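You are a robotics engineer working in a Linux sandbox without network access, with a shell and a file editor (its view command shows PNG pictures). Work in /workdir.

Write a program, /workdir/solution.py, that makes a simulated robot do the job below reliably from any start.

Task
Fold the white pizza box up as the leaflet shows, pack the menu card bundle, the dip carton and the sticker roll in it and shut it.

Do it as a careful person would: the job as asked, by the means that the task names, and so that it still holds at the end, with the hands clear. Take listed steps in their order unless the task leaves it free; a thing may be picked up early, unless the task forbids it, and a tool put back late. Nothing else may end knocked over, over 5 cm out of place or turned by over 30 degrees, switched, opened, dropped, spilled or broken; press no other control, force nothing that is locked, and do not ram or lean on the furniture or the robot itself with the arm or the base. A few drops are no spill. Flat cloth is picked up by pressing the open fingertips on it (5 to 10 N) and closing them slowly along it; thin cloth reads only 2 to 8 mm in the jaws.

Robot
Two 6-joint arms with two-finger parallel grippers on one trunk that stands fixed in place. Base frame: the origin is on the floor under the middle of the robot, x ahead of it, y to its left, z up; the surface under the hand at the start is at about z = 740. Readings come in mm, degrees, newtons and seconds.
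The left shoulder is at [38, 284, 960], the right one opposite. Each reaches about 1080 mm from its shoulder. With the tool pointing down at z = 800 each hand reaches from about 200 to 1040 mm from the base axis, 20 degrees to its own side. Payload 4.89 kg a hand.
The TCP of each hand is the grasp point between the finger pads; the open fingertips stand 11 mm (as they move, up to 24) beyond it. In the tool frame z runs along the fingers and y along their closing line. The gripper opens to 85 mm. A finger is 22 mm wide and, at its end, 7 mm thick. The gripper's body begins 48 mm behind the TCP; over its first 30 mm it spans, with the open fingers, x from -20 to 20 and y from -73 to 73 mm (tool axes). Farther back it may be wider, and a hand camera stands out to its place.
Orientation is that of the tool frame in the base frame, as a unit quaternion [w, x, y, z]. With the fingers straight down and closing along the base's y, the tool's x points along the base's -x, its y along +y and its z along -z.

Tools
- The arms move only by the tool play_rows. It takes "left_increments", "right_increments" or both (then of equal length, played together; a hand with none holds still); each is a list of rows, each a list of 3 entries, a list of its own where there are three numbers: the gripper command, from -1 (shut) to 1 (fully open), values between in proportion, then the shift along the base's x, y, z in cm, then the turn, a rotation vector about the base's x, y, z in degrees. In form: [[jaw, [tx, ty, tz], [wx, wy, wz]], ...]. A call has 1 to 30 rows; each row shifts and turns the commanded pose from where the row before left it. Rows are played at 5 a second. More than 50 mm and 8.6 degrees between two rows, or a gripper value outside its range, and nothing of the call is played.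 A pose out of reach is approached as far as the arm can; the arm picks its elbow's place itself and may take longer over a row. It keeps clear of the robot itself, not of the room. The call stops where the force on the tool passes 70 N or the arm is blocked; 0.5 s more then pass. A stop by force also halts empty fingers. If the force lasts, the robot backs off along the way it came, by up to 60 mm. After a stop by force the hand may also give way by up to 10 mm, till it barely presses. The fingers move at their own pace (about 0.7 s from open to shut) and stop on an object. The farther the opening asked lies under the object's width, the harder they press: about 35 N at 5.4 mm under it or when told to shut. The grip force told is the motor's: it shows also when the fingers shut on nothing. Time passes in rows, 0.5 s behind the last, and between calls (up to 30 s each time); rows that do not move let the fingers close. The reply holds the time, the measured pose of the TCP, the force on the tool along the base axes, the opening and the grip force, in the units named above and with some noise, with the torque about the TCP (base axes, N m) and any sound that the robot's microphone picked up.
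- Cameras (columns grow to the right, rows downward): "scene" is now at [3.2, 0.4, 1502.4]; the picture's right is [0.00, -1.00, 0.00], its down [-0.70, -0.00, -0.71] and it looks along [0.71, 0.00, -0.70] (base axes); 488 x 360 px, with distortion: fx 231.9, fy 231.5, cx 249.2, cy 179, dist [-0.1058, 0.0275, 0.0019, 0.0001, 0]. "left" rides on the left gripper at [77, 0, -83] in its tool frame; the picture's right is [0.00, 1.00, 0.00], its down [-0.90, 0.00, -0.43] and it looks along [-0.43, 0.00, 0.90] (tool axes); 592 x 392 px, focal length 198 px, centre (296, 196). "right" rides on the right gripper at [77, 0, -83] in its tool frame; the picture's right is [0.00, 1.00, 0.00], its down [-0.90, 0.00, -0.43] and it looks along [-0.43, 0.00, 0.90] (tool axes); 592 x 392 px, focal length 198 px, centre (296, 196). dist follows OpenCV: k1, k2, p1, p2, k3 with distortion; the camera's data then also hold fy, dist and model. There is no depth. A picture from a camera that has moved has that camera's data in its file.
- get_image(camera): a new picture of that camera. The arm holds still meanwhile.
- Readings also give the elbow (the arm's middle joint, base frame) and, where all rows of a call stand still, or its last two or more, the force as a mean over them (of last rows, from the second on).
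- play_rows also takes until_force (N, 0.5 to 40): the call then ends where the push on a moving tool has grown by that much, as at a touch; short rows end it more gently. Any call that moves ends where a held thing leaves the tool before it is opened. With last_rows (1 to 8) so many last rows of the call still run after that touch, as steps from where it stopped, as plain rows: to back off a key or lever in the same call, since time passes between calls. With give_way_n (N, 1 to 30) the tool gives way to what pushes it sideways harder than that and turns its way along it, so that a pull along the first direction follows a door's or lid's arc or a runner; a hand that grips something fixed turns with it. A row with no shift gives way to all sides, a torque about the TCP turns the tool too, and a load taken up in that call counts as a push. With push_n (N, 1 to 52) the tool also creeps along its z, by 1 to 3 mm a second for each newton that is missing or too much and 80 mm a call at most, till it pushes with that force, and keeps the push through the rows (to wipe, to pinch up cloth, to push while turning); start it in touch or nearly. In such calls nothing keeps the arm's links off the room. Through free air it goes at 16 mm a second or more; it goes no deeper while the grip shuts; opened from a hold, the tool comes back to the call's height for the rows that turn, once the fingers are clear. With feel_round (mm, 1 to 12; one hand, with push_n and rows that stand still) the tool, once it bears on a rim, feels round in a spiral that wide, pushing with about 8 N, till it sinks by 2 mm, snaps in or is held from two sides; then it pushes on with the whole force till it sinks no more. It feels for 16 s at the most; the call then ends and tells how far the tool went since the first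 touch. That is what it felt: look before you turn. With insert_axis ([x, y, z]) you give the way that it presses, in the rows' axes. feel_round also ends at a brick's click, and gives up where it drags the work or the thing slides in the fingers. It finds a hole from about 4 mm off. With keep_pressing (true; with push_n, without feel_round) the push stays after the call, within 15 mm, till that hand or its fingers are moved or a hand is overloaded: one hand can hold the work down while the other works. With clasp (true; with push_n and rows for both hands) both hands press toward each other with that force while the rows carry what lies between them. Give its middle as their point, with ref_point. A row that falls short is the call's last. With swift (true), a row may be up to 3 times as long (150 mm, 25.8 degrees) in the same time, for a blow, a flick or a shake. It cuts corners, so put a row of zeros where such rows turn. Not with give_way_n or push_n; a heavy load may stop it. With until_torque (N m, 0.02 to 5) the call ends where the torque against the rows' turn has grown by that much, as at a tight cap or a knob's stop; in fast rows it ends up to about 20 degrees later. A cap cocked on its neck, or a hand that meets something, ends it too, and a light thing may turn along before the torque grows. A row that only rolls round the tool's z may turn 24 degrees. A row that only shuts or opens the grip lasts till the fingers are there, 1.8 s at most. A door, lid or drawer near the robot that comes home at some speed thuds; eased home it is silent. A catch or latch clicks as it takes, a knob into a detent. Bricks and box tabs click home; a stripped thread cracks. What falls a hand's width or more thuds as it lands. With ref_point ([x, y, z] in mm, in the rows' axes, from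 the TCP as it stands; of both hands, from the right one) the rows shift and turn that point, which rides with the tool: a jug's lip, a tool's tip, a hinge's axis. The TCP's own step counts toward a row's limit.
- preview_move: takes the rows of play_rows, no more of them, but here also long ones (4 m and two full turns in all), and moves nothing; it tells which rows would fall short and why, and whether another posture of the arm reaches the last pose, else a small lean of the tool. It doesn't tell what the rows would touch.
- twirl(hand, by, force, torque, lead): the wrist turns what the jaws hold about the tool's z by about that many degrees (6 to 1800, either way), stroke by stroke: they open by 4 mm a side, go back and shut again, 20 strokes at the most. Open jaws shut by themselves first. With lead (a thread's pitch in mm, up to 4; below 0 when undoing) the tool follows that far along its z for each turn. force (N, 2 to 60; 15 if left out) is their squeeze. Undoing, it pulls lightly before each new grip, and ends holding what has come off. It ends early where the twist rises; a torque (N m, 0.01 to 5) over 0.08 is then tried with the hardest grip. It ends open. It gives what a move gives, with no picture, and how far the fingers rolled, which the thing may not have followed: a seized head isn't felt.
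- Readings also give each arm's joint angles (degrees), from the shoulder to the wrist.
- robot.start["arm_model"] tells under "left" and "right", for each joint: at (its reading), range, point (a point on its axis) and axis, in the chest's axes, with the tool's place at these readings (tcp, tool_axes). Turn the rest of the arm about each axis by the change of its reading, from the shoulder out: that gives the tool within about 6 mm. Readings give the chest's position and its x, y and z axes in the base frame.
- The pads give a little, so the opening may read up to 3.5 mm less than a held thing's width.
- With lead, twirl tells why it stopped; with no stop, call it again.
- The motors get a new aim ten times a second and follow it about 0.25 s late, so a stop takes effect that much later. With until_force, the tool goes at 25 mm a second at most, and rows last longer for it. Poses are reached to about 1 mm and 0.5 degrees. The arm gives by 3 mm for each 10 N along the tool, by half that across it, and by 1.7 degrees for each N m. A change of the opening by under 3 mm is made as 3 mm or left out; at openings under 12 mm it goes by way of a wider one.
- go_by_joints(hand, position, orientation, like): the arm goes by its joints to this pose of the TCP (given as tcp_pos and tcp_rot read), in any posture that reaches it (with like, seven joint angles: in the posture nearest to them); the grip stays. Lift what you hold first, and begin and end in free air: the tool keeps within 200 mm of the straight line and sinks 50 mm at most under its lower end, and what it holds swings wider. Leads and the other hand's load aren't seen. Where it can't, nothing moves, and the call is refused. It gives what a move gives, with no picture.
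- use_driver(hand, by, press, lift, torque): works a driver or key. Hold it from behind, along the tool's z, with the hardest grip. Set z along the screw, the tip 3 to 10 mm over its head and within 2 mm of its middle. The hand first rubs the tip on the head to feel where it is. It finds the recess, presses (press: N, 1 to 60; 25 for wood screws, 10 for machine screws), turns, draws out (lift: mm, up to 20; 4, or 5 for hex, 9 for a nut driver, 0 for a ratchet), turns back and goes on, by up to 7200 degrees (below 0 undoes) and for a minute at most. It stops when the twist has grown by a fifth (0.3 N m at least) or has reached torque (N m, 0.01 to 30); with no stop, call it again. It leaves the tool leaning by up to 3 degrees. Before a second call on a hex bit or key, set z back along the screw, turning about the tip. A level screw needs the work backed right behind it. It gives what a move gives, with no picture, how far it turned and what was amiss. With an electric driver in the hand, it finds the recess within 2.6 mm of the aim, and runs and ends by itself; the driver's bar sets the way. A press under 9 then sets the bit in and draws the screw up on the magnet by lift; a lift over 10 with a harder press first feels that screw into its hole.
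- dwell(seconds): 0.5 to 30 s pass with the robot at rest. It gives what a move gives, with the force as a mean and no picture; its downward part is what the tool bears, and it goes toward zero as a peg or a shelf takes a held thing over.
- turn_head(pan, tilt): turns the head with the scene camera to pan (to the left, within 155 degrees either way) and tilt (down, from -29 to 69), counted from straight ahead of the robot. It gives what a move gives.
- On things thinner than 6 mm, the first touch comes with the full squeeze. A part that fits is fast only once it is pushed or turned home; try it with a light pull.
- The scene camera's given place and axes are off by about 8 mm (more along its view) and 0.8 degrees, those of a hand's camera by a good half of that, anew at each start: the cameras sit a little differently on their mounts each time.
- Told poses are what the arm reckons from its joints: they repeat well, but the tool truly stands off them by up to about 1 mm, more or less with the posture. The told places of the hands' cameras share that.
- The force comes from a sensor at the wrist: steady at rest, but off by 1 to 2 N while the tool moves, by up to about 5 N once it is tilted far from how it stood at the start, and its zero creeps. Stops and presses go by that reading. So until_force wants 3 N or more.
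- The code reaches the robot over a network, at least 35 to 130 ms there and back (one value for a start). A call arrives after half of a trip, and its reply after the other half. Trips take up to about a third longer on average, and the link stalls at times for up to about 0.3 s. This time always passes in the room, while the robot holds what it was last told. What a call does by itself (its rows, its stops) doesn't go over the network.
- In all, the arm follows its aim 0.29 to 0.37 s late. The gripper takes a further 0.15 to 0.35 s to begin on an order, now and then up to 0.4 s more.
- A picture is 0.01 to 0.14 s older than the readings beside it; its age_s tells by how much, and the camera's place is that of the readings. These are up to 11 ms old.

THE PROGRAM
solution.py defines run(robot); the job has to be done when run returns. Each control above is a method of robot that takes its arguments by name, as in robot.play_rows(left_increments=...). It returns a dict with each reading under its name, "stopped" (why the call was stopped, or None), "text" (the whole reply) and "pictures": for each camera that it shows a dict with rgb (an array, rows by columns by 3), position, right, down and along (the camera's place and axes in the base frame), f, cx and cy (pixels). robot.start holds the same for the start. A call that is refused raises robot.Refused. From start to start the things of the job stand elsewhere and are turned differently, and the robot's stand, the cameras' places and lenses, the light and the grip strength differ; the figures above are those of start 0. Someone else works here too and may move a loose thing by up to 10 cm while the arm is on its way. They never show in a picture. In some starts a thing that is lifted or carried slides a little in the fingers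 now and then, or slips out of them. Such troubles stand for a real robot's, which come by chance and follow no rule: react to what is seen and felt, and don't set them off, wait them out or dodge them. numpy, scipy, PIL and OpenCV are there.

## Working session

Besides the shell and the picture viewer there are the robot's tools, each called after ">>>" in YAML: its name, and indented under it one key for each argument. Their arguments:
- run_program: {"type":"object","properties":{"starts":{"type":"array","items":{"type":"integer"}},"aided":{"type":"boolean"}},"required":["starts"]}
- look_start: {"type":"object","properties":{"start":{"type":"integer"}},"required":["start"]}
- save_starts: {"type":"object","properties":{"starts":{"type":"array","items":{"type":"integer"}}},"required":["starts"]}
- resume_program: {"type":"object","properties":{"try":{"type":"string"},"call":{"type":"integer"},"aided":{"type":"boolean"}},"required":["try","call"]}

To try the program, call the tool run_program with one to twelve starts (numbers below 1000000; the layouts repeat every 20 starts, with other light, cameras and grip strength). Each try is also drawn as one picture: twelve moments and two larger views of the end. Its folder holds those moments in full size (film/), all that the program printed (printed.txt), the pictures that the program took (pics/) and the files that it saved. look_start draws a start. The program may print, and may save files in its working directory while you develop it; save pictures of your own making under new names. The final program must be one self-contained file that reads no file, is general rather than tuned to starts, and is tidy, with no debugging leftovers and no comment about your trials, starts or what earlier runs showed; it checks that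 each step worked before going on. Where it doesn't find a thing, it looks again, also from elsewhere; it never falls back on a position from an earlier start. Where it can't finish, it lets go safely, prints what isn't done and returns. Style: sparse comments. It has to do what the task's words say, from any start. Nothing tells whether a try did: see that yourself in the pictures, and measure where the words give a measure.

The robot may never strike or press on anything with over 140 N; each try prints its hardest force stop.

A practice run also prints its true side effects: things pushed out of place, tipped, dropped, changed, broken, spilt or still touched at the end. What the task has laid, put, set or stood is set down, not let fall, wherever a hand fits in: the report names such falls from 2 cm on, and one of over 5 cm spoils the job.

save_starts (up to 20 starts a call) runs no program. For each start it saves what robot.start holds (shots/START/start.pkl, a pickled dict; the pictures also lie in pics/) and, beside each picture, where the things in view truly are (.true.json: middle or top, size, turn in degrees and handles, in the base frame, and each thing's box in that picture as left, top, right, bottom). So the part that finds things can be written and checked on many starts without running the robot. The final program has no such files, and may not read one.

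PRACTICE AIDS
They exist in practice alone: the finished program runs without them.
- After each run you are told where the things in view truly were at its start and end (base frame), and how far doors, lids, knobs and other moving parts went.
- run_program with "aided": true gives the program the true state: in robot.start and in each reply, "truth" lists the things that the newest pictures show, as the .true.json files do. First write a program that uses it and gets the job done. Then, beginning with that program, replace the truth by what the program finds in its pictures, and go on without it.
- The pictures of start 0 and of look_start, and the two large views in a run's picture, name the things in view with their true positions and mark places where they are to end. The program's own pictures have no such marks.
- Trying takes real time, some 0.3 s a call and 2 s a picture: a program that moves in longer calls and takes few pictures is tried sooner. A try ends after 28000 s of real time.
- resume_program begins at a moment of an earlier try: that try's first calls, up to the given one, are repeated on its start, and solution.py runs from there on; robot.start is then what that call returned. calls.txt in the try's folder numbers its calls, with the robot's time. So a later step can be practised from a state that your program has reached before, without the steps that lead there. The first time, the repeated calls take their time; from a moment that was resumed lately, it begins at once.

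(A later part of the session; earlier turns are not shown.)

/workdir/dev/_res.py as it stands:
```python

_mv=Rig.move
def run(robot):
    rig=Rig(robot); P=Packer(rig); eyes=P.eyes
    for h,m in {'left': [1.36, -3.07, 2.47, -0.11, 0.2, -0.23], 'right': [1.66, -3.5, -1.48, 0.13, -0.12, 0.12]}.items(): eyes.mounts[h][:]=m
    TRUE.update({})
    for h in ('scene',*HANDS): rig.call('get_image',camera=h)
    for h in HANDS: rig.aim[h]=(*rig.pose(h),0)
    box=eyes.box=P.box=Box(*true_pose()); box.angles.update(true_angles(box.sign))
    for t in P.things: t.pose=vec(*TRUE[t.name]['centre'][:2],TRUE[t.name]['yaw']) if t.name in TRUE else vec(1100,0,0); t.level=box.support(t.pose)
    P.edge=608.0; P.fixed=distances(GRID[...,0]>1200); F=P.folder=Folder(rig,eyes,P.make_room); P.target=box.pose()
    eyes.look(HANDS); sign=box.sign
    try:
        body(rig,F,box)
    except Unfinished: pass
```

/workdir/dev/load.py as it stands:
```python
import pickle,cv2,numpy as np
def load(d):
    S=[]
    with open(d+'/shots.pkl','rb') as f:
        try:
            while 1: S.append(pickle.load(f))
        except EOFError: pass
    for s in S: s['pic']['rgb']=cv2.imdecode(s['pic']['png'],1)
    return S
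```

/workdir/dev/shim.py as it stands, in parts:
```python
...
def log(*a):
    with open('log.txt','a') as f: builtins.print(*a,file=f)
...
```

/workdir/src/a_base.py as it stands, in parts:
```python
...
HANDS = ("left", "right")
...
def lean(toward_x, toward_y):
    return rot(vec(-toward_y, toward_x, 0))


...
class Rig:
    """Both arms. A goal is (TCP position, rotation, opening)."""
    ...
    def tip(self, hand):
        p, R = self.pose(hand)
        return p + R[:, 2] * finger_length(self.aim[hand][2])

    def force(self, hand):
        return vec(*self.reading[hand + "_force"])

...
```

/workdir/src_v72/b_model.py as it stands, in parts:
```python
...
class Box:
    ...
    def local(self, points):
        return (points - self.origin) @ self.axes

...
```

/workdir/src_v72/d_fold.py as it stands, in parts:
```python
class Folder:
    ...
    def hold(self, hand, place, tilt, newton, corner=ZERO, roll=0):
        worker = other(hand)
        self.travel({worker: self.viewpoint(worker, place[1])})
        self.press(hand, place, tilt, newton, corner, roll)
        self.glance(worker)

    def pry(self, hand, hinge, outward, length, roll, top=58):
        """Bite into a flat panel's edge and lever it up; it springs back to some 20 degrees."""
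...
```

>>> run_program:
  starts: [113,114,115,116,117,118,119]

```text
start 113: the program ran to its end; ended at 760 s after 391 calls; force stops 0; side effects: none; picture: runs/073_start113/film.png
truly, at the start (base frame, mm): white pizza box middle [727.0, 92.0, 741.0], turned -40.0 degrees; menu card bundle middle [598.0, 462.0, 749.0], turned -25.0 degrees; white pizza box inside top [728.0, 93.0, 743.0], turned -40.0 degrees; dip carton middle [823.0, -273.0, 752.0], turned 24.0 degrees; sticker roll middle [723.0, -301.0, 751.0], turned 39.0 degrees; white pizza box inner wall middle [614.0, -45.0, 741.0], turned to -0.0 degrees (shut 90.0, open 0.0); white pizza box left back ear middle [715.0, 255.0, 741.0], turned to 0.0 degrees (shut 90.0, open 0.0); white pizza box wall top middle [633.0, -22.0, 741.0], turned to -0.0 degrees (shut 90.0, open 0.0); white pizza box left lid wing middle [798.0, 338.0, 741.0], turned to 0.0 degrees (shut 90.0, open 0.0); white pizza box front wall middle [652.0, 1.0, 741.0], turned to -0.0 degrees (shut 90.0, open 0.0); white pizza box left side middle [640.0, 164.0, 741.0], turned to 0.0 degrees (shut 90.0, open 0.0); white pizza box right front ear middle [740.0, -71.0, 741.0], turned to -0.0 degrees (shut 90.0, open 0.0); white pizza box back wall middle [803.0, 183.0, 741.0], turned to -0.0 degrees (shut 90.0, open 0.0); white pizza box left front ear middle [565.0, 73.0, 741.0], turned to -0.0 degrees (shut 90.0, open 0.0); white pizza box lid middle [875.0, 270.0, 741.0], turned to 0.0 degrees (shut 90.0, open 0.0); white pizza box lid flap middle [944.0, 354.0, 741.0], turned to 0.0 degrees (shut 90.0, open 0.0)
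truly, at the end (base frame, mm): white pizza box lid middle [668.0, -29.0, 796.0], turned to 91.5 degrees (shut 90.0, open 0.0); white pizza box wall top middle [666.0, -124.0, 795.0], turned to 89.5 degrees (shut 90.0, open 0.0); white pizza box lid flap middle [666.0, -116.0, 775.0], turned to 88.1 degrees (shut 90.0, open 0.0); white pizza box right side middle [755.0, -38.0, 768.0], turned to 89.2 degrees (shut 90.0, open 0.0); white pizza box inner wall middle [666.0, -120.0, 768.0], turned to 89.7 degrees (shut 90.0, open 0.0); white pizza box front wall middle [666.0, -128.0, 768.0], turned to 89.5 degrees (shut 90.0, open 0.0); white pizza box left lid wing middle [589.0, -31.0, 775.0], turned to 100.0 degrees (shut 90.0, open 0.0); white pizza box back wall middle [670.0, 57.0, 768.0], turned to 87.6 degrees (shut 90.0, open 0.0); white pizza box left side middle [581.0, -34.0, 768.0], turned to 89.2 degrees (shut 90.0, open 0.0); leaflet middle [1047.0, -40.0, 873.0], turned -92.0 degrees
truly, parts that move: white pizza box inner wall turns from 90 (shut) to 0 (open) degrees: -0 at the start, -0 to 123.8 on the way, 89.7 at the end; white pizza box left back ear turns from 90 (shut) to 0 (open) degrees: 0 at the start, -48.1 to 154.7 on the way, 89.4 at the end; white pizza box wall top turns from 90 (shut) to 0 (open) degrees: -0 at the start, -0.1 to 90.9 on the way, 89.5 at the end; white pizza box left lid wing turns from 90 (shut) to 0 (open) degrees: 0 at the start, 0 to 170.5 on the way, 100 at the end; white pizza box front wall turns from 90 (shut) to 0 (open) degrees: -0 at the start, -0 to 90.5 on the way, 89.5 at the end; white pizza box left side turns from 90 (shut) to 0 (open) degrees: 0 at the start, 0 to 151.8 on the way, 89.2 at the end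; white pizza box right front ear turns from 90 (shut) to 0 (open) degrees: -0 at the start, -42.2 to 151.1 on the way, 89.6 at the end; white pizza box back wall turns from 90 (shut) to 0 (open) degrees: -0 at the start, -0.2 to 90.5 on the way, 87.6 at the end
The box is folded, packed and shut.

start 114: the program ran to its end; ended at 779 s after 393 calls; force stops 0; side effects: none; picture: runs/073_start114/film.png
truly, at the start (base frame, mm): white pizza box middle [694.0, -136.0, 741.0], turned -14.0 degrees; menu card bundle middle [772.0, 344.0, 749.0], turned 154.0 degrees; white pizza box inside top [695.0, -135.0, 743.0], turned -14.0 degrees; dip carton middle [796.0, -378.0, 752.0], turned 11.0 degrees; sticker roll middle [580.0, -400.0, 751.0], turned -23.0 degrees; white pizza box inner wall middle [650.0, -308.0, 741.0], turned to -0.0 degrees (shut 90.0, open 0.0); white pizza box left lid wing middle [653.0, 117.0, 741.0], turned to 0.0 degrees (shut 90.0, open 0.0); white pizza box wall top middle [657.0, -280.0, 741.0], turned to -0.0 degrees (shut 90.0, open 0.0); white pizza box left front ear middle [556.0, -222.0, 741.0], turned to -0.0 degrees (shut 90.0, open 0.0); white pizza box left back ear middle [614.0, 6.0, 741.0], turned to 0.0 degrees (shut 90.0, open 0.0); white pizza box front wall middle [665.0, -251.0, 741.0], turned to -0.0 degrees (shut 90.0, open 0.0); white pizza box lid middle [752.0, 88.0, 741.0], turned to 0.0 degrees (shut 90.0, open 0.0); white pizza box lid flap middle [779.0, 193.0, 741.0], turned to 0.0 degrees (shut 90.0, open 0.0); white pizza box right front ear middle [775.0, -278.0, 741.0], turned to -0.0 degrees (shut 90.0, open 0.0); white pizza box back wall middle [724.0, -22.0, 741.0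], turned to -0.0 degrees (shut 90.0, open 0.0); white pizza box left side middle [585.0, -108.0, 741.0], turned to 0.0 degrees (shut 90.0, open 0.0)
truly, at the end (base frame, mm): white pizza box lid middle [668.0, -80.0, 795.0], turned to 91.8 degrees (shut 90.0, open 0.0); white pizza box wall top middle [668.0, -176.0, 794.0], turned to 91.2 degrees (shut 90.0, open 0.0); white pizza box lid flap middle [668.0, -167.0, 774.0], turned to 87.8 degrees (shut 90.0, open 0.0); white pizza box right side middle [755.0, -88.0, 768.0], turned to 89.4 degrees (shut 90.0, open 0.0); white pizza box inner wall middle [668.0, -172.0, 768.0], turned to 88.1 degrees (shut 90.0, open 0.0); white pizza box front wall middle [668.0, -179.0, 768.0], turned to 89.5 degrees (shut 90.0, open 0.0); white pizza box left lid wing middle [590.0, -83.0, 775.0], turned to 100.1 degrees (shut 90.0, open 0.0); white pizza box left side middle [581.0, -87.0, 768.0], turned to 89.4 degrees (shut 90.0, open 0.0); white pizza box back wall middle [668.0, 6.0, 768.0], turned to 87.6 degrees (shut 90.0, open 0.0); leaflet middle [1004.0, -55.0, 873.0], turned -94.0 degrees
truly, parts that move: white pizza box inner wall turns from 90 (shut) to 0 (open) degrees: -0 at the start, -0 to 124.8 on the way, 88.1 at the end; white pizza box left lid wing turns from 90 (shut) to 0 (open) degrees: 0 at the start, 0 to 170.5 on the way, 100.1 at the end; white pizza box wall top turns from 90 (shut) to 0 (open) degrees: -0 at the start, -0.2 to 92.4 on the way, 91.2 at the end; white pizza box left front ear turns from 90 (shut) to 0 (open) degrees: -0 at the start, -44.9 to 154.5 on the way, 89.6 at the end; white pizza box left back ear turns from 90 (shut) to 0 (open) degrees: 0 at the start, -44.9 to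 155.7 on the way, 89.5 at the end; white pizza box front wall turns from 90 (shut) to 0 (open) degrees: -0 at the start, -0.5 to 90.5 on the way, 89.5 at the end; white pizza box lid turns from 90 (shut) to 0 (open) degrees: 0 at the start, -2.7 to 91.8 on the way, 91.8 at the end; white pizza box lid flap turns from 90 (shut) to 0 (open) degrees: 0 at the start, 0 to 108 on the way, 87.8 at the end
The box is folded, packed and shut.

start 115: the program ran to its end; ended at 766 s after 391 calls; force stops 0; side effects: none; picture: runs/073_start115/film.png
truly, at the start (base frame, mm): white pizza box middle [656.0, -19.0, 741.0], turned 27.0 degrees; menu card bundle middle [652.0, 433.0, 749.0], turned 76.0 degrees; white pizza box inside top [655.0, -18.0, 743.0], turned 27.0 degrees; dip carton middle [910.0, -225.0, 752.0], turned 168.0 degrees; sticker roll middle [682.0, -403.0, 751.0], turned -89.0 degrees; white pizza box left front ear middle [609.0, -175.0, 741.0], turned to -0.0 degrees (shut 90.0, open 0.0); white pizza box right lid wing middle [641.0, 236.0, 741.0], turned to 0.0 degrees (shut 90.0, open 0.0); white pizza box right back ear middle [704.0, 137.0, 741.0], turned to 0.0 degrees (shut 90.0, open 0.0); white pizza box inner wall middle [737.0, -178.0, 741.0], turned to -0.0 degrees (shut 90.0, open 0.0); white pizza box lid middle [551.0, 187.0, 741.0], turned to -0.0 degrees (shut 90.0, open 0.0); white pizza box wall top middle [723.0, -151.0, 741.0], turned to -0.0 degrees (shut 90.0, open 0.0); white pizza box lid flap middle [502.0, 283.0, 741.0], turned to 0.0 degrees (shut 90.0, open 0.0); white pizza box front wall middle [710.0, -125.0, 741.0], turned to -0.0 degrees (shut 90.0, open 0.0); white pizza box left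 side middle [555.0, -71.0, 741.0], turned to 0.0 degrees (shut 90.0, open 0.0); white pizza box back wall middle [602.0, 86.0, 741.0], turned to -0.0 degrees (shut 90.0, open 0.0); white pizza box left lid wing middle [458.0, 143.0, 741.0], turned to 0.0 degrees (shut 90.0, open 0.0)
truly, at the end (base frame, mm): white pizza box lid middle [676.0, -70.0, 796.0], turned to 91.2 degrees (shut 90.0, open 0.0); white pizza box wall top middle [680.0, -166.0, 794.0], turned to 91.6 degrees (shut 90.0, open 0.0); white pizza box lid flap middle [679.0, -157.0, 776.0], turned to 88.3 degrees (shut 90.0, open 0.0); white pizza box right side middle [763.0, -74.0, 768.0], turned to 89.4 degrees (shut 90.0, open 0.0); white pizza box inner wall middle [680.0, -162.0, 768.0], turned to 87.6 degrees (shut 90.0, open 0.0); white pizza box front wall middle [680.0, -169.0, 768.0], turned to 89.5 degrees (shut 90.0, open 0.0); white pizza box left lid wing middle [598.0, -77.0, 776.0], turned to 98.8 degrees (shut 90.0, open 0.0); white pizza box left side middle [590.0, -80.0, 768.0], turned to 89.5 degrees (shut 90.0, open 0.0); white pizza box back wall middle [673.0, 16.0, 768.0], turned to 87.6 degrees (shut 90.0, open 0.0); leaflet middle [1032.0, 98.0, 873.0], turned -81.0 degrees
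truly, parts that move: white pizza box left front ear turns from 90 (shut) to 0 (open) degrees: -0 at the start, -48.5 to 161.3 on the way, 89.6 at the end; white pizza box right lid wing turns from 90 (shut) to 0 (open) degrees: 0 at the start, 0 to 170.8 on the way, 100.2 at the end; white pizza box right back ear turns from 90 (shut) to 0 (open) degrees: 0 at the start, -43.6 to 150.1 on the way, 89.4 at the end; white pizza box inner wall turns from 90 (shut) to 0 (open) degrees: -0 at the start, -0 to 123.1 on the way, 87.6 at the end; white pizza box lid turns from 90 (shut) to 0 (open) degrees: -0 at the start, -2 to 91.2 on the way, 91.2 at the end; white pizza box wall top turns from 90 (shut) to 0 (open) degrees: -0 at the start, -0 to 92.9 on the way, 91.6 at the end; white pizza box lid flap turns from 90 (shut) to 0 (open) degrees: 0 at the start, 0 to 108.5 on the way, 88.3 at the end; white pizza box front wall turns from 90 (shut) to 0 (open) degrees: -0 at the start, -0.6 to 90.5 on the way, 89.5 at the end
The box is folded, packed and shut.

start 116: the program ran to its end; ended at 750 s after 381 calls; force stops 0; side effects: none; picture: runs/073_start116/film.png
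truly, at the start (base frame, mm): white pizza box middle [656.0, 2.0, 741.0], turned 2.0 degrees; menu card bundle middle [650.0, 486.0, 749.0], turned 155.0 degrees; white pizza box inside top [656.0, 3.0, 743.0], turned 2.0 degrees; dip carton middle [657.0, -266.0, 752.0], turned 23.0 degrees; sticker roll middle [626.0, -421.0, 751.0], turned 28.0 degrees; white pizza box lid middle [647.0, 233.0, 741.0], turned to 0.0 degrees (shut 90.0, open 0.0); white pizza box inner wall middle [663.0, -176.0, 741.0], turned to -0.0 degrees (shut 90.0, open 0.0); white pizza box left lid wing middle [544.0, 232.0, 741.0], turned to 0.0 degrees (shut 90.0, open 0.0); white pizza box wall top middle [662.0, -146.0, 741.0], turned to -0.0 degrees (shut 90.0, open 0.0); white pizza box back wall middle [652.0, 120.0, 741.0], turned to -0.0 degrees (shut 90.0, open 0.0); white pizza box lid flap middle [643.0, 341.0, 741.0], turned to 0.0 degrees (shut 90.0, open 0.0); white pizza box left front ear middle [547.0, -120.0, 741.0], turned to -0.0 degrees (shut 90.0, open 0.0); white pizza box left back ear middle [539.0, 115.0, 741.0], turned to 0.0 degrees (shut 90.0, open 0.0); white pizza box front wall middle [660.0, -117.0, 741.0], turned to -0.0 degrees (shut 90.0, open 0.0); white pizza box right lid wing middle [750.0, 240.0, 741.0], turned to 0.0 degrees (shut 90.0, open 0.0); white pizza box right back ear middle [765.0, 123.0, 741.0], turned to 0.0 degrees (shut 90.0, open 0.0)
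truly, at the end (base frame, mm): white pizza box lid middle [616.0, 30.0, 796.0], turned to 91.6 degrees (shut 90.0, open 0.0); white pizza box wall top middle [617.0, -66.0, 795.0], turned to 88.3 degrees (shut 90.0, open 0.0); white pizza box lid flap middle [617.0, -58.0, 775.0], turned to 88.0 degrees (shut 90.0, open 0.0); white pizza box right side middle [703.0, 24.0, 768.0], turned to 89.2 degrees (shut 90.0, open 0.0); white pizza box inner wall middle [617.0, -62.0, 769.0], turned to 91.0 degrees (shut 90.0, open 0.0); white pizza box front wall middle [617.0, -69.0, 768.0], turned to 89.5 degrees (shut 90.0, open 0.0); white pizza box left lid wing middle [538.0, 25.0, 775.0], turned to 99.8 degrees (shut 90.0, open 0.0); white pizza box left side middle [529.0, 21.0, 768.0], turned to 89.2 degrees (shut 90.0, open 0.0); white pizza box back wall middle [615.0, 115.0, 768.0], turned to 87.6 degrees (shut 90.0, open 0.0); leaflet middle [1006.0, 95.0, 873.0], turned -87.0 degrees
truly, parts that move: white pizza box lid turns from 90 (shut) to 0 (open) degrees: 0 at the start, -2.2 to 91.6 on the way, 91.6 at the end; white pizza box inner wall turns from 90 (shut) to 0 (open) degrees: -0 at the start, -0 to 124 on the way, 91 at the end; white pizza box left lid wing turns from 90 (shut) to 0 (open) degrees: 0 at the start, 0 to 170.2 on the way, 99.8 at the end; white pizza box wall top turns from 90 (shut) to 0 (open) degrees: -0 at the start, -0 to 89.7 on the way, 88.3 at the end; white pizza box back wall turns from 90 (shut) to 0 (open) degrees: -0 at the start, -0.1 to 90.5 on the way, 87.6 at the end; white pizza box lid flap turns from 90 (shut) to 0 (open) degrees: 0 at the start, 0 to 107 on the way, 88 at the end; white pizza box left front ear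 turns from 90 (shut) to 0 (open) degrees: -0 at the start, -43 to 160.9 on the way, 89.6 at the end; white pizza box left back ear turns from 90 (shut) to 0 (open) degrees: 0 at the start, -43 to 157.2 on the way, 89.4 at the end
The box is folded, packed and shut.

start 117: the program ran to its end; ended at 940 s after 469 calls; force stops 2, the hardest at 70 N; side effects: none; picture: runs/073_start117/film.png
truly, at the start (base frame, mm): white pizza box middle [755.0, -1.0, 741.0], turned 32.0 degrees; menu card bundle middle [868.0, 409.0, 749.0], turned 5.0 degrees; white pizza box inside top [754.0, 1.0, 743.0], turned 32.0 degrees; dip carton middle [563.0, -262.0, 752.0], turned -76.0 degrees; sticker roll middle [688.0, -314.0, 751.0], turned -57.0 degrees; white pizza box left lid wing middle [544.0, 145.0, 741.0], turned to 0.0 degrees (shut 90.0, open 0.0); white pizza box lid middle [633.0, 196.0, 741.0], turned to 0.0 degrees (shut 90.0, open 0.0); white pizza box lid flap middle [576.0, 288.0, 741.0], turned to 0.0 degrees (shut 90.0, open 0.0); white pizza box left back ear middle [597.0, 40.0, 741.0], turned to 0.0 degrees (shut 90.0, open 0.0); white pizza box back wall middle [692.0, 100.0, 741.0], turned to -0.0 degrees (shut 90.0, open 0.0); white pizza box right lid wing middle [718.0, 253.0, 741.0], turned to 0.0 degrees (shut 90.0, open 0.0); white pizza box right back ear middle [789.0, 159.0, 741.0], turned to 0.0 degrees (shut 90.0, open 0.0); white pizza box left side middle [658.0, -60.0, 741.0], turned to 0.0 degrees (shut 90.0, open 0.0); white pizza box left front ear middle [720.0, -160.0, 741.0], turned to -0.0 degrees (shut 90.0, open 0.0); white pizza box right side middle [851.0, 59.0, 741.0], turned to 0.0 degrees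 (shut 90.0, open 0.0)
truly, at the end (base frame, mm): white pizza box lid middle [697.0, -72.0, 797.0], turned to 90.7 degrees (shut 90.0, open 0.0); white pizza box wall top middle [707.0, -167.0, 795.0], turned to 83.7 degrees (shut 90.0, open 0.0); white pizza box lid flap middle [706.0, -159.0, 778.0], turned to 88.7 degrees (shut 90.0, open 0.0); white pizza box right side middle [784.0, -70.0, 768.0], turned to 89.1 degrees (shut 90.0, open 0.0); white pizza box inner wall middle [706.0, -163.0, 769.0], turned to 95.4 degrees (shut 90.0, open 0.0); white pizza box front wall middle [707.0, -170.0, 768.0], turned to 89.5 degrees (shut 90.0, open 0.0); white pizza box left lid wing middle [619.0, -84.0, 777.0], turned to 100.1 degrees (shut 90.0, open 0.0); white pizza box left side middle [611.0, -88.0, 768.0], turned to 89.1 degrees (shut 90.0, open 0.0); white pizza box back wall middle [688.0, 13.0, 768.0], turned to 87.5 degrees (shut 90.0, open 0.0); leaflet middle [1049.0, -28.0, 873.0], turned -88.0 degrees
truly, parts that move: white pizza box left lid wing turns from 90 (shut) to 0 (open) degrees: 0 at the start, 0 to 170.3 on the way, 100.1 at the end; white pizza box lid turns from 90 (shut) to 0 (open) degrees: 0 at the start, -2.2 to 90.7 on the way, 90.7 at the end; white pizza box lid flap turns from 90 (shut) to 0 (open) degrees: 0 at the start, 0 to 108.2 on the way, 88.7 at the end; white pizza box left back ear turns from 90 (shut) to 0 (open) degrees: 0 at the start, -50.1 to 153.6 on the way, 89.5 at the end; white pizza box back wall turns from 90 (shut) to 0 (open) degrees: -0 at the start, -0.1 to 90.5 on the way, 87.5 at the end; white pizza box right lid wing turns from 90 (shut) to 0 (open) degrees: 0 at the start, 0 to 170.4 on the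 way, 100.2 at the end; white pizza box right back ear turns from 90 (shut) to 0 (open) degrees: 0 at the start, -36.9 to 153.3 on the way, 89.5 at the end; white pizza box left side turns from 90 (shut) to 0 (open) degrees: 0 at the start, 0 to 152.4 on the way, 89.1 at the end
The box is folded, packed and shut.

start 118: the program ran to its end; ended at 825 s after 425 calls; force stops 0; side effects: none; picture: runs/073_start118/film.png
truly, at the start (base frame, mm): white pizza box middle [598.0, -93.0, 741.0], turned 42.0 degrees; menu card bundle middle [545.0, 314.0, 749.0], turned 125.0 degrees; white pizza box inside top [597.0, -91.0, 743.0], turned 42.0 degrees; dip carton middle [685.0, -463.0, 752.0], turned 65.0 degrees; sticker roll middle [511.0, -364.0, 751.0], turned -77.0 degrees; white pizza box right back ear middle [605.0, 70.0, 741.0], turned to 0.0 degrees (shut 90.0, open 0.0); white pizza box right lid wing middle [520.0, 151.0, 741.0], turned to 0.0 degrees (shut 90.0, open 0.0); white pizza box right side middle [683.0, -18.0, 741.0], turned to -0.0 degrees (shut 90.0, open 0.0); white pizza box back wall middle [520.0, -4.0, 741.0], turned to -0.0 degrees (shut 90.0, open 0.0); white pizza box lid middle [445.0, 81.0, 741.0], turned to -0.0 degrees (shut 90.0, open 0.0); leaflet middle [913.0, 34.0, 873.0], turned -84.0 degrees; white pizza box left front ear middle [591.0, -256.0, 741.0], turned to -0.0 degrees (shut 90.0, open 0.0); white pizza box lid flap middle [373.0, 162.0, 741.0], turned to 0.0 degrees (shut 90.0, open 0.0); white pizza box left side middle [513.0, -168.0, 741.0], turned to 0.0 degrees (shut 90.0, open 0.0); white pizza box inner wall middle [716.0, -226.0, 741.0], turned to -0.0 degrees (shut 90.0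, open 0.0); white pizza box right front ear middle [761.0, -106.0, 741.0], turned to -0.0 degrees (shut 90.0, open 0.0)
truly, at the end (base frame, mm): white pizza box lid middle [570.0, -71.0, 796.0], turned to 91.7 degrees (shut 90.0, open 0.0); white pizza box wall top middle [572.0, -167.0, 795.0], turned to 89.8 degrees (shut 90.0, open 0.0); white pizza box lid flap middle [571.0, -159.0, 775.0], turned to 88.0 degrees (shut 90.0, open 0.0); white pizza box right side middle [657.0, -77.0, 768.0], turned to 89.3 degrees (shut 90.0, open 0.0); white pizza box inner wall middle [572.0, -163.0, 768.0], turned to 89.4 degrees (shut 90.0, open 0.0); white pizza box front wall middle [572.0, -170.0, 768.0], turned to 89.5 degrees (shut 90.0, open 0.0); white pizza box left lid wing middle [492.0, -76.0, 775.0], turned to 100.0 degrees (shut 90.0, open 0.0); white pizza box left side middle [483.0, -80.0, 768.0], turned to 89.3 degrees (shut 90.0, open 0.0); white pizza box back wall middle [569.0, 14.0, 768.0], turned to 87.6 degrees (shut 90.0, open 0.0); leaflet middle [913.0, 34.0, 873.0], turned -84.0 degrees
truly, parts that move: white pizza box right back ear turns from 90 (shut) to 0 (open) degrees: 0 at the start, -37.7 to 151.5 on the way, 89.4 at the end; white pizza box right lid wing turns from 90 (shut) to 0 (open) degrees: 0 at the start, 0 to 171.3 on the way, 100.6 at the end; white pizza box right side turns from 90 (shut) to 0 (open) degrees: -0 at the start, -0 to 149.2 on the way, 89.3 at the end; white pizza box back wall turns from 90 (shut) to 0 (open) degrees: -0 at the start, -0.4 to 90.5 on the way, 87.6 at the end; white pizza box lid turns from 90 (shut) to 0 (open) degrees: -0 at the start, -2.4 to 91.7 on the way, 91.7 at the end; white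 pizza box left front ear turns from 90 (shut) to 0 (open) degrees: -0 at the start, -49.9 to 155.3 on the way, 89.6 at the end; white pizza box lid flap turns from 90 (shut) to 0 (open) degrees: 0 at the start, 0 to 107.8 on the way, 88 at the end; white pizza box left side turns from 90 (shut) to 0 (open) degrees: 0 at the start, 0 to 152.3 on the way, 89.3 at the end
The box is folded, packed and shut.

start 119: the program ran to its end; ended at 802 s after 406 calls; force stops 0; side effects: none; picture: runs/073_start119/film.png
truly, at the start (base frame, mm): white pizza box middle [692.0, 15.0, 741.0], turned 1.0 degrees; menu card bundle middle [715.0, 449.0, 749.0], turned -2.0 degrees; white pizza box inside top [691.0, 17.0, 743.0], turned 1.0 degrees; dip carton middle [840.0, -181.0, 752.0], turned -39.0 degrees; sticker roll middle [697.0, -394.0, 751.0], turned -62.0 degrees; white pizza box left back ear middle [576.0, 130.0, 741.0], turned to 0.0 degrees (shut 90.0, open 0.0); white pizza box left lid wing middle [584.0, 248.0, 741.0], turned to 0.0 degrees (shut 90.0, open 0.0); white pizza box back wall middle [689.0, 134.0, 741.0], turned to -0.0 degrees (shut 90.0, open 0.0); white pizza box left side middle [578.0, 13.0, 741.0], turned to 0.0 degrees (shut 90.0, open 0.0); white pizza box inner wall middle [695.0, -162.0, 741.0], turned to -0.0 degrees (shut 90.0, open 0.0); white pizza box lid middle [687.0, 247.0, 741.0], turned to 0.0 degrees (shut 90.0, open 0.0); white pizza box wall top middle [695.0, -133.0, 741.0], turned to -0.0 degrees (shut 90.0, open 0.0); white pizza box front wall middle [694.0, -103.0, 741.0], turned to -0.0 degrees (shut 90.0, open 0.0); white pizza box left front ear middle [581.0, -105.0, 741.0],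 turned to -0.0 degrees (shut 90.0, open 0.0); white pizza box lid flap middle [684.0, 355.0, 741.0], turned to 0.0 degrees (shut 90.0, open 0.0); white pizza box right front ear middle [807.0, -100.0, 741.0], turned to -0.0 degrees (shut 90.0, open 0.0)
truly, at the end (base frame, mm): white pizza box lid middle [696.0, -68.0, 796.0], turned to 91.5 degrees (shut 90.0, open 0.0); white pizza box wall top middle [696.0, -164.0, 795.0], turned to 90.4 degrees (shut 90.0, open 0.0); white pizza box lid flap middle [696.0, -156.0, 775.0], turned to 88.1 degrees (shut 90.0, open 0.0); white pizza box right side middle [783.0, -76.0, 768.0], turned to 89.3 degrees (shut 90.0, open 0.0); white pizza box inner wall middle [696.0, -160.0, 768.0], turned to 88.9 degrees (shut 90.0, open 0.0); white pizza box front wall middle [696.0, -167.0, 768.0], turned to 89.5 degrees (shut 90.0, open 0.0); white pizza box left lid wing middle [618.0, -72.0, 775.0], turned to 99.8 degrees (shut 90.0, open 0.0); white pizza box back wall middle [697.0, 17.0, 768.0], turned to 87.6 degrees (shut 90.0, open 0.0); white pizza box left side middle [610.0, -75.0, 768.0], turned to 89.3 degrees (shut 90.0, open 0.0); leaflet middle [1130.0, -77.0, 873.0], turned -84.0 degrees
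truly, parts that move: white pizza box left back ear turns from 90 (shut) to 0 (open) degrees: 0 at the start, -47.2 to 153.5 on the way, 89.4 at the end; white pizza box left lid wing turns from 90 (shut) to 0 (open) degrees: 0 at the start, 0 to 170 on the way, 99.8 at the end; white pizza box back wall turns from 90 (shut) to 0 (open) degrees: -0 at the start, -0.1 to 90.5 on the way, 87.6 at the end; white pizza box left side turns from 90 (shut) to 0 (open) degrees: 0 at the start, 0 to 151.6 on the way, 89.3 at the end; white pizza box inner wall turns from 90 (shut) to 0 (open) degrees: -0 at the start, -0 to 123.3 on the way, 88.9 at the end; white pizza box lid turns from 90 (shut) to 0 (open) degrees: 0 at the start, -2.4 to 91.5 on the way, 91.5 at the end; white pizza box wall top turns from 90 (shut) to 0 (open) degrees: -0 at the start, -0.1 to 91.8 on the way, 90.4 at the end; white pizza box front wall turns from 90 (shut) to 0 (open) degrees: -0 at the start, -0.2 to 90.5 on the way, 89.5 at the end
The box is folded, packed and shut.
```

```bash
cd /workdir && dev/sum 7 | cut -c1-420
```

```text
== 073_start113 The box is folded, packed and shut.
   blank [727.5 92.1 320.5] edge 504.0 target [672.5 -30. 360. ] room [59, 39, 16] 51 | t100 ns88 nfe-22 nbe-23 | t149 fs87 ffe-17 fbe-18 | t229 nfe88 nbe85 ffe87 fbe82 ns86 fs84 | clickclick | t322 fw88 ns89 fs89 | t373 flap35 | t414 bw16 lid2 flap29 | t453 bw-1 lid1 flap31 | t503 nw101 | t553 fw101 | t595 flap54 | t636 bw19 lid-3 flap51 | t759 bw87 lid89 flap70
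== 073_start114 The box is folded, packed and shut.
   blank [ 694.8 -136.5 345.4] edge 504.0 target [669.8 -80. 360. ] room [33, 39, 59] 65 | t87 ns88 nfe-21 nbe-21 | t137 fs86 ffe-13 fbe-13 | t218 nfe87 nbe83 ffe88 fbe84 ns85 fs83 | clickclick | t312 fw89 ns89 fs89 | t364 flap36 | t407 bw17 lid1 flap31 | t447 bw-0 lid1 flap33 | t498 nw101 | t549 fw100 | t591 flap56 | t632 bw19 lid-4 flap55 | 
   TROUBLE stopped in row 12 (right hand): the held thing left the tool; the commanded pose is now the measured one
   | t710 bw19 lid-3 | 
   MOVED sticker [ 580. -399. 0.] [ 643. -256. 0.] level 0
   | t778 bw86 lid90 flap70
== 073_start115 The box is folded, packed and shut.
   blank [655.9 -19.6 26.8] edge 504.0 target [675.9 -70. 0. ] room [56, 57, 80] 102 | t101 ns88 nfe-23 nbe-22 | t151 fs87 ffe-18 fbe-18 | t230 nfe94 nbe83 ffe88 fbe80 ns82 fs84 | clickclick | t323 fw90 ns90 fs88 | t374 flap38 | t416 bw19 lid-1 flap34 | t455 bw1 lid-1 flap36 | t507 nw100 | t556 fw100 | t598 flap59 | t639 bw18 lid-2 flap58 | t765 bw86 lid90 flap70
== 073_start116 The box is folded, packed and shut.
   blank [656. 1.7 2.2] edge 456.0 target [616. 30. 0.] room [35, 32, 192] 136 | t86 ns87 nfe-19 nbe-20 | t135 fs87 ffe-19 fbe-19 | t215 nfe91 nbe86 ffe85 fbe83 ns85 fs84 | clickclick | t306 fw88 ns89 fs89 | t357 flap37 | t400 bw17 lid2 flap30 | t439 bw-1 lid2 flap33 | t490 nw101 | t540 fw100 | t582 flap54 | t624 bw17 lid-0 flap51 | t749 bw87 lid89 flap70
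== 073_start117 The box is folded, packed and shut.
   blank [754.5 -0.4 31.8] edge 504.0 target [699.5 -70. 0. ] room [100, 0, 0] 48 | t162 ns89 nfe-24 nbe-24 | t213 fs87 ffe-16 fbe-16 | t297 nfe93 nbe87 ffe93 fbe82 ns87 fs84 | 
   STOP 325.7 stopped in row 3 (left hand): the force on the tool passed its limit at 70 N (the readings are from after the [-1.0, 2.5, 4.8] [0.4, 0.1, 0
   | 
   TROUBLE stopped in row 3 (left hand): the force on the tool passed its limit at 70 N (the readings are from after the stop); the commanded pose is now
   | t331 fw2 ns87 fs84 | 
   STOP 357.2 stopped in row 11 (left hand): the force on the tool passed its limit at 70 N (the readings are from after the [-0.9, 2.7, 4.9] [-2.4, 0.7,
   | 
   TROUBLE stopped in row 11 (left hand): the force on the tool passed its limit at 70 N (the readings are from after the stop); the commanded pose is no
   | t363 fw2 ns87 fs83 | clickclick | t460 fw90 ns89 fs88 | t514 flap36 | t557 bw19 lid-1 flap34 | t598 bw1 lid-0 flap34 | t650 nw101 | t702 fw100 | t745 flap57 | t787 bw19 lid-4 flap59 | 
   TROUBLE stopped in row 7 (left hand): the held thing left the tool; the commanded pose is now the measured one
   | t809 bw19 lid-4 | 
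   MOVED menu [868. 408. 4.] [850. 365. 6.] level 0
   | t939 bw85 lid90 flap69
== 073_start118 The box is folded, packed and shut.
   blank [597.8 -92.8 41.5] edge 408.0 target [572.8 -70. -0. ] room [0, 135, 40] 72 | t141 ns89 nfe-24 nbe-24 | t190 fs86 ffe-16 fbe-16 | t268 nfe87 nbe85 ffe88 fbe82 ns86 fs84 | clickclick | t362 fw89 ns89 fs89 | t413 flap35 | t455 bw16 lid2 flap29 | t493 bw-0 lid0 flap33 | t543 nw101 | t592 fw101 | t635 flap56 | t675 bw18 lid-3 flap54 | 
   TROUBLE the dip carton is not in the jaws
   | 
   MOVED dip [ 686. -462. 66.] [ 748. -466. 64.] level 0
   | t824 bw86 lid89 flap70
== 073_start119 The box is folded, packed and shut.
   blank [691.9 14.8 1.3] edge 560.0 target [696.9 -70. 0. ] room [72, 0, 72] 168 | t111 ns88 nfe-22 nbe-22 | t162 fs86 ffe-12 fbe-12 | t245 nfe91 nbe86 ffe87 fbe86 ns85 fs83 | clickclick | t342 fw90 ns89 fs89 | t394 flap36 | t436 bw18 lid1 flap33 | t476 bw-0 lid0 flap34 | t527 nw100 | t577 fw101 | t619 flap57 | t660 bw18 lid-3 flap57 | 
   TROUBLE the sticker roll is not in the jaws
   | 
   MOVED sticker [ 698. -394. 0.] [ 702. -315. 0.] level 0
   | t802 bw101 lid79 flap80
```

```bash
cd /workdir; cp -r src src_v73; cat > dev/t5.py <<'P'
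def body(rig,F,box):
    m=Rig.move
    def move(s,paths,*a,**k):
        P=list(paths.values())[0]
        if len(paths)==1 and len(P)==11 and not k:
            for i in range(0,11,3): move(s,{list(paths)[0]:P[i:i+3]},*a,**k)
            return False
        r=m(s,paths,*a,**k)
        if s.tip(F.lid_hand)[2]<750 and s.tip(F.front_hand)[2]<790: log('t%.0f'%s.reading['t'],*['%s %s F%s |%.0f|'%(h[0],box.local(s.tip(h)).round(1),(s.force(h)@box.axes).round().astype(int),np.linalg.norm(s.force(h))) for h in HANDS])
        return r
    Rig.move=move
    F.hold(F.lid_hand, (0, 50, 3), lean(0, 25), 48)
    try: F.pry(F.front_hand, (0, -148), -Y, 53.5, 90, top=60)
    except Trouble: pass
P
dev/res.py 073_start117 297 'body(rig,F,box)' dev/t5.py; awk '$2>296 && $2<328' runs/073_start117/calls.txt | cut -c1-40 | tr '\n' ';'
```

```text
1446 solution.py
['155 297.5 s get_image', '156 297.6 s get_image']
154 297.4 s play_rows;155 297.5 s get_image;156 297.6 s get_image;157 300.8 s play_rows;158 303.0 s play_rows;159 305.6 s play_rows;160 307.9 s play_rows;161 309.8 s play_rows;162 311.9 s play_rows;163 312.0 s get_image;164 315.6 s play_rows;165 318.7 s play_rows;166 320.7 s play_rows;167 323.7 s play_rows;168 324.7 s play_rows;169 325.7 s play_rows;170 327.9 s play_rows;
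```

>>> resume_program:
  try: "073_start117"
  call: 156
  aided: true

```text
start 117: the program ran to its end; ended at 330 s after 22 calls; force stops 0; side effects: pizza is still touched; picture: runs/074_start117/film.png
truly, at the start (base frame, mm): white pizza box middle [755.0, -1.0, 741.0], turned 32.0 degrees; menu card bundle middle [868.0, 409.0, 749.0], turned 5.0 degrees; white pizza box inside top [754.0, 1.0, 743.0], turned 32.0 degrees; dip carton middle [563.0, -262.0, 752.0], turned -76.0 degrees; sticker roll middle [688.0, -314.0, 751.0], turned -57.0 degrees; white pizza box left lid wing middle [544.0, 145.0, 741.0], turned to 0.0 degrees (shut 90.0, open 0.0); white pizza box lid middle [633.0, 196.0, 741.0], turned to 0.0 degrees (shut 90.0, open 0.0); white pizza box lid flap middle [576.0, 288.0, 741.0], turned to 0.0 degrees (shut 90.0, open 0.0); white pizza box left back ear middle [597.0, 40.0, 741.0], turned to 0.0 degrees (shut 90.0, open 0.0); white pizza box back wall middle [692.0, 100.0, 741.0], turned to -0.0 degrees (shut 90.0, open 0.0); white pizza box right lid wing middle [718.0, 253.0, 741.0], turned to 0.0 degrees (shut 90.0, open 0.0); white pizza box right back ear middle [789.0, 159.0, 741.0], turned to 0.0 degrees (shut 90.0, open 0.0); white pizza box left side middle [658.0, -60.0, 741.0], turned to 0.0 degrees (shut 90.0, open 0.0); white pizza box left front ear middle [720.0, -160.0, 741.0], turned to -0.0 degrees (shut 90.0, open 0.0); white pizza box right side middle [851.0, 59.0, 741.0], turned to 0.0 degrees (shut 90.0, open 0.0)
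truly, at the end (base frame, mm): white pizza box middle [704.0, -64.0, 741.0], turned 1.0 degrees; menu card bundle middle [868.0, 409.0, 749.0], turned 5.0 degrees; white pizza box inside top [704.0, -62.0, 743.0], turned 1.0 degrees; dip carton middle [575.0, -333.0, 752.0], turned -76.0 degrees; sticker roll middle [687.0, -365.0, 751.0], turned -57.0 degrees; white pizza box back wall middle [701.0, 54.0, 742.0], turned to 0.0 degrees (shut 90.0, open 0.0); white pizza box inner wall middle [708.0, -240.0, 749.0], turned to 17.9 degrees (shut 90.0, open 0.0); white pizza box left back ear middle [643.0, 24.0, 770.0], turned to 87.7 degrees (shut 90.0, open 0.0); white pizza box right back ear middle [762.0, 28.0, 771.0], turned to 85.8 degrees (shut 90.0, open 0.0); white pizza box wall top middle [708.0, -212.0, 742.0], turned to -0.4 degrees (shut 90.0, open 0.0); white pizza box left side middle [616.0, -66.0, 768.0], turned to 87.0 degrees (shut 90.0, open 0.0); white pizza box right side middle [793.0, -62.0, 768.0], turned to 84.0 degrees (shut 90.0, open 0.0); white pizza box front wall middle [707.0, -182.0, 742.0], turned to 0.0 degrees (shut 90.0, open 0.0); white pizza box left front ear middle [648.0, -155.0, 770.0], turned to 87.0 degrees (shut 90.0, open 0.0); white pizza box right front ear middle [766.0, -153.0, 771.0], turned to 86.1 degrees (shut 90.0, open 0.0); white pizza box lid middle [699.0, 167.0, 742.0], turned to -0.0 degrees (shut 90.0, open 0.0)
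truly, parts that move: white pizza box left lid wing turns from 90 (shut) to 0 (open) degrees: 0 at the start, 0 to 0.1 on the way, 0.1 at the end; white pizza box lid turns from 90 (shut) to 0 (open) degrees: 0 at the start, 0 to 0.1 on the way, -0 at the end; white pizza box lid flap turns from 90 (shut) to 0 (open) degrees: 0 at the start, 0 to 0.1 on the way, 0.1 at the end; white pizza box left back ear turns from 90 (shut) to 0 (open) degrees: 0 at the start, -50.1 to 153.6 on the way, 87.7 at the end; white pizza box back wall turns from 90 (shut) to 0 (open) degrees: -0 at the start, -0 to -0 on the way, 0 at the end; white pizza box right lid wing turns from 90 (shut) to 0 (open) degrees: 0 at the start, 0 to 0.1 on the way, 0.1 at the end; white pizza box right back ear turns from 90 (shut) to 0 (open) degrees: 0 at the start, -36.9 to 153.3 on the way, 85.8 at the end; white pizza box left side turns from 90 (shut) to 0 (open) degrees: 0 at the start, 0 to 152.4 on the way, 87 at the end
```

```bash
cd /workdir && cut -c1-150 $(ls -d runs/* | tail -1)/log.txt | sed -n '1,30p'
```

```text
look#0 t297 q0.96 [703. -66.   1.] [-0.3  0.4  0. ]
t318 l [-0.1 50.6  2.3] F[-4 -1 47] |48| r [  -0.1 -219.8    9. ] F[0 1 0] |1|
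t320 l [ 0.  50.7  2.3] F[-4 -1 47] |47| r [   0.  -219.6    0. ] F[-1  1  2] |2|
t321 l [ 0.  50.7  2.3] F[-3 -1 47] |47| r [   0.6 -215.3   -0.2] F[ 0 -2  5] |5|
t322 l [ 0.  50.7  2.3] F[-3 -1 47] |47| r [   0.4 -212.1   -0.1] F[-3 -6  5] |9|
t324 l [ 0.1 50.8  2.3] F[-4  2 47] |47| r [   0.6 -211.7   -0.3] F[ -3 -18   5] |19|
t325 l [ 0.7 51.3  2.4] F[-5  3 47] |48| r [   0.6 -211.3   -0.3] F[ -1 -23   5] |23|
t326 l [ 0.8 52.6  2.3] F[-5  6 48] |48| r [   0.7 -210.1   -0.4] F[  0 -26   4] |26|
t329 l [ 0.9 53.6  2.5] F[-4  8 47] |48| r [   1.2 -187.4   42.5] F[ -1 -12  11] |16|
t330 l [ 1.  53.6  2.4] F[-4  8 48] |49| r [   0.5 -211.5   32.1] F[0 1 0] |1|
```

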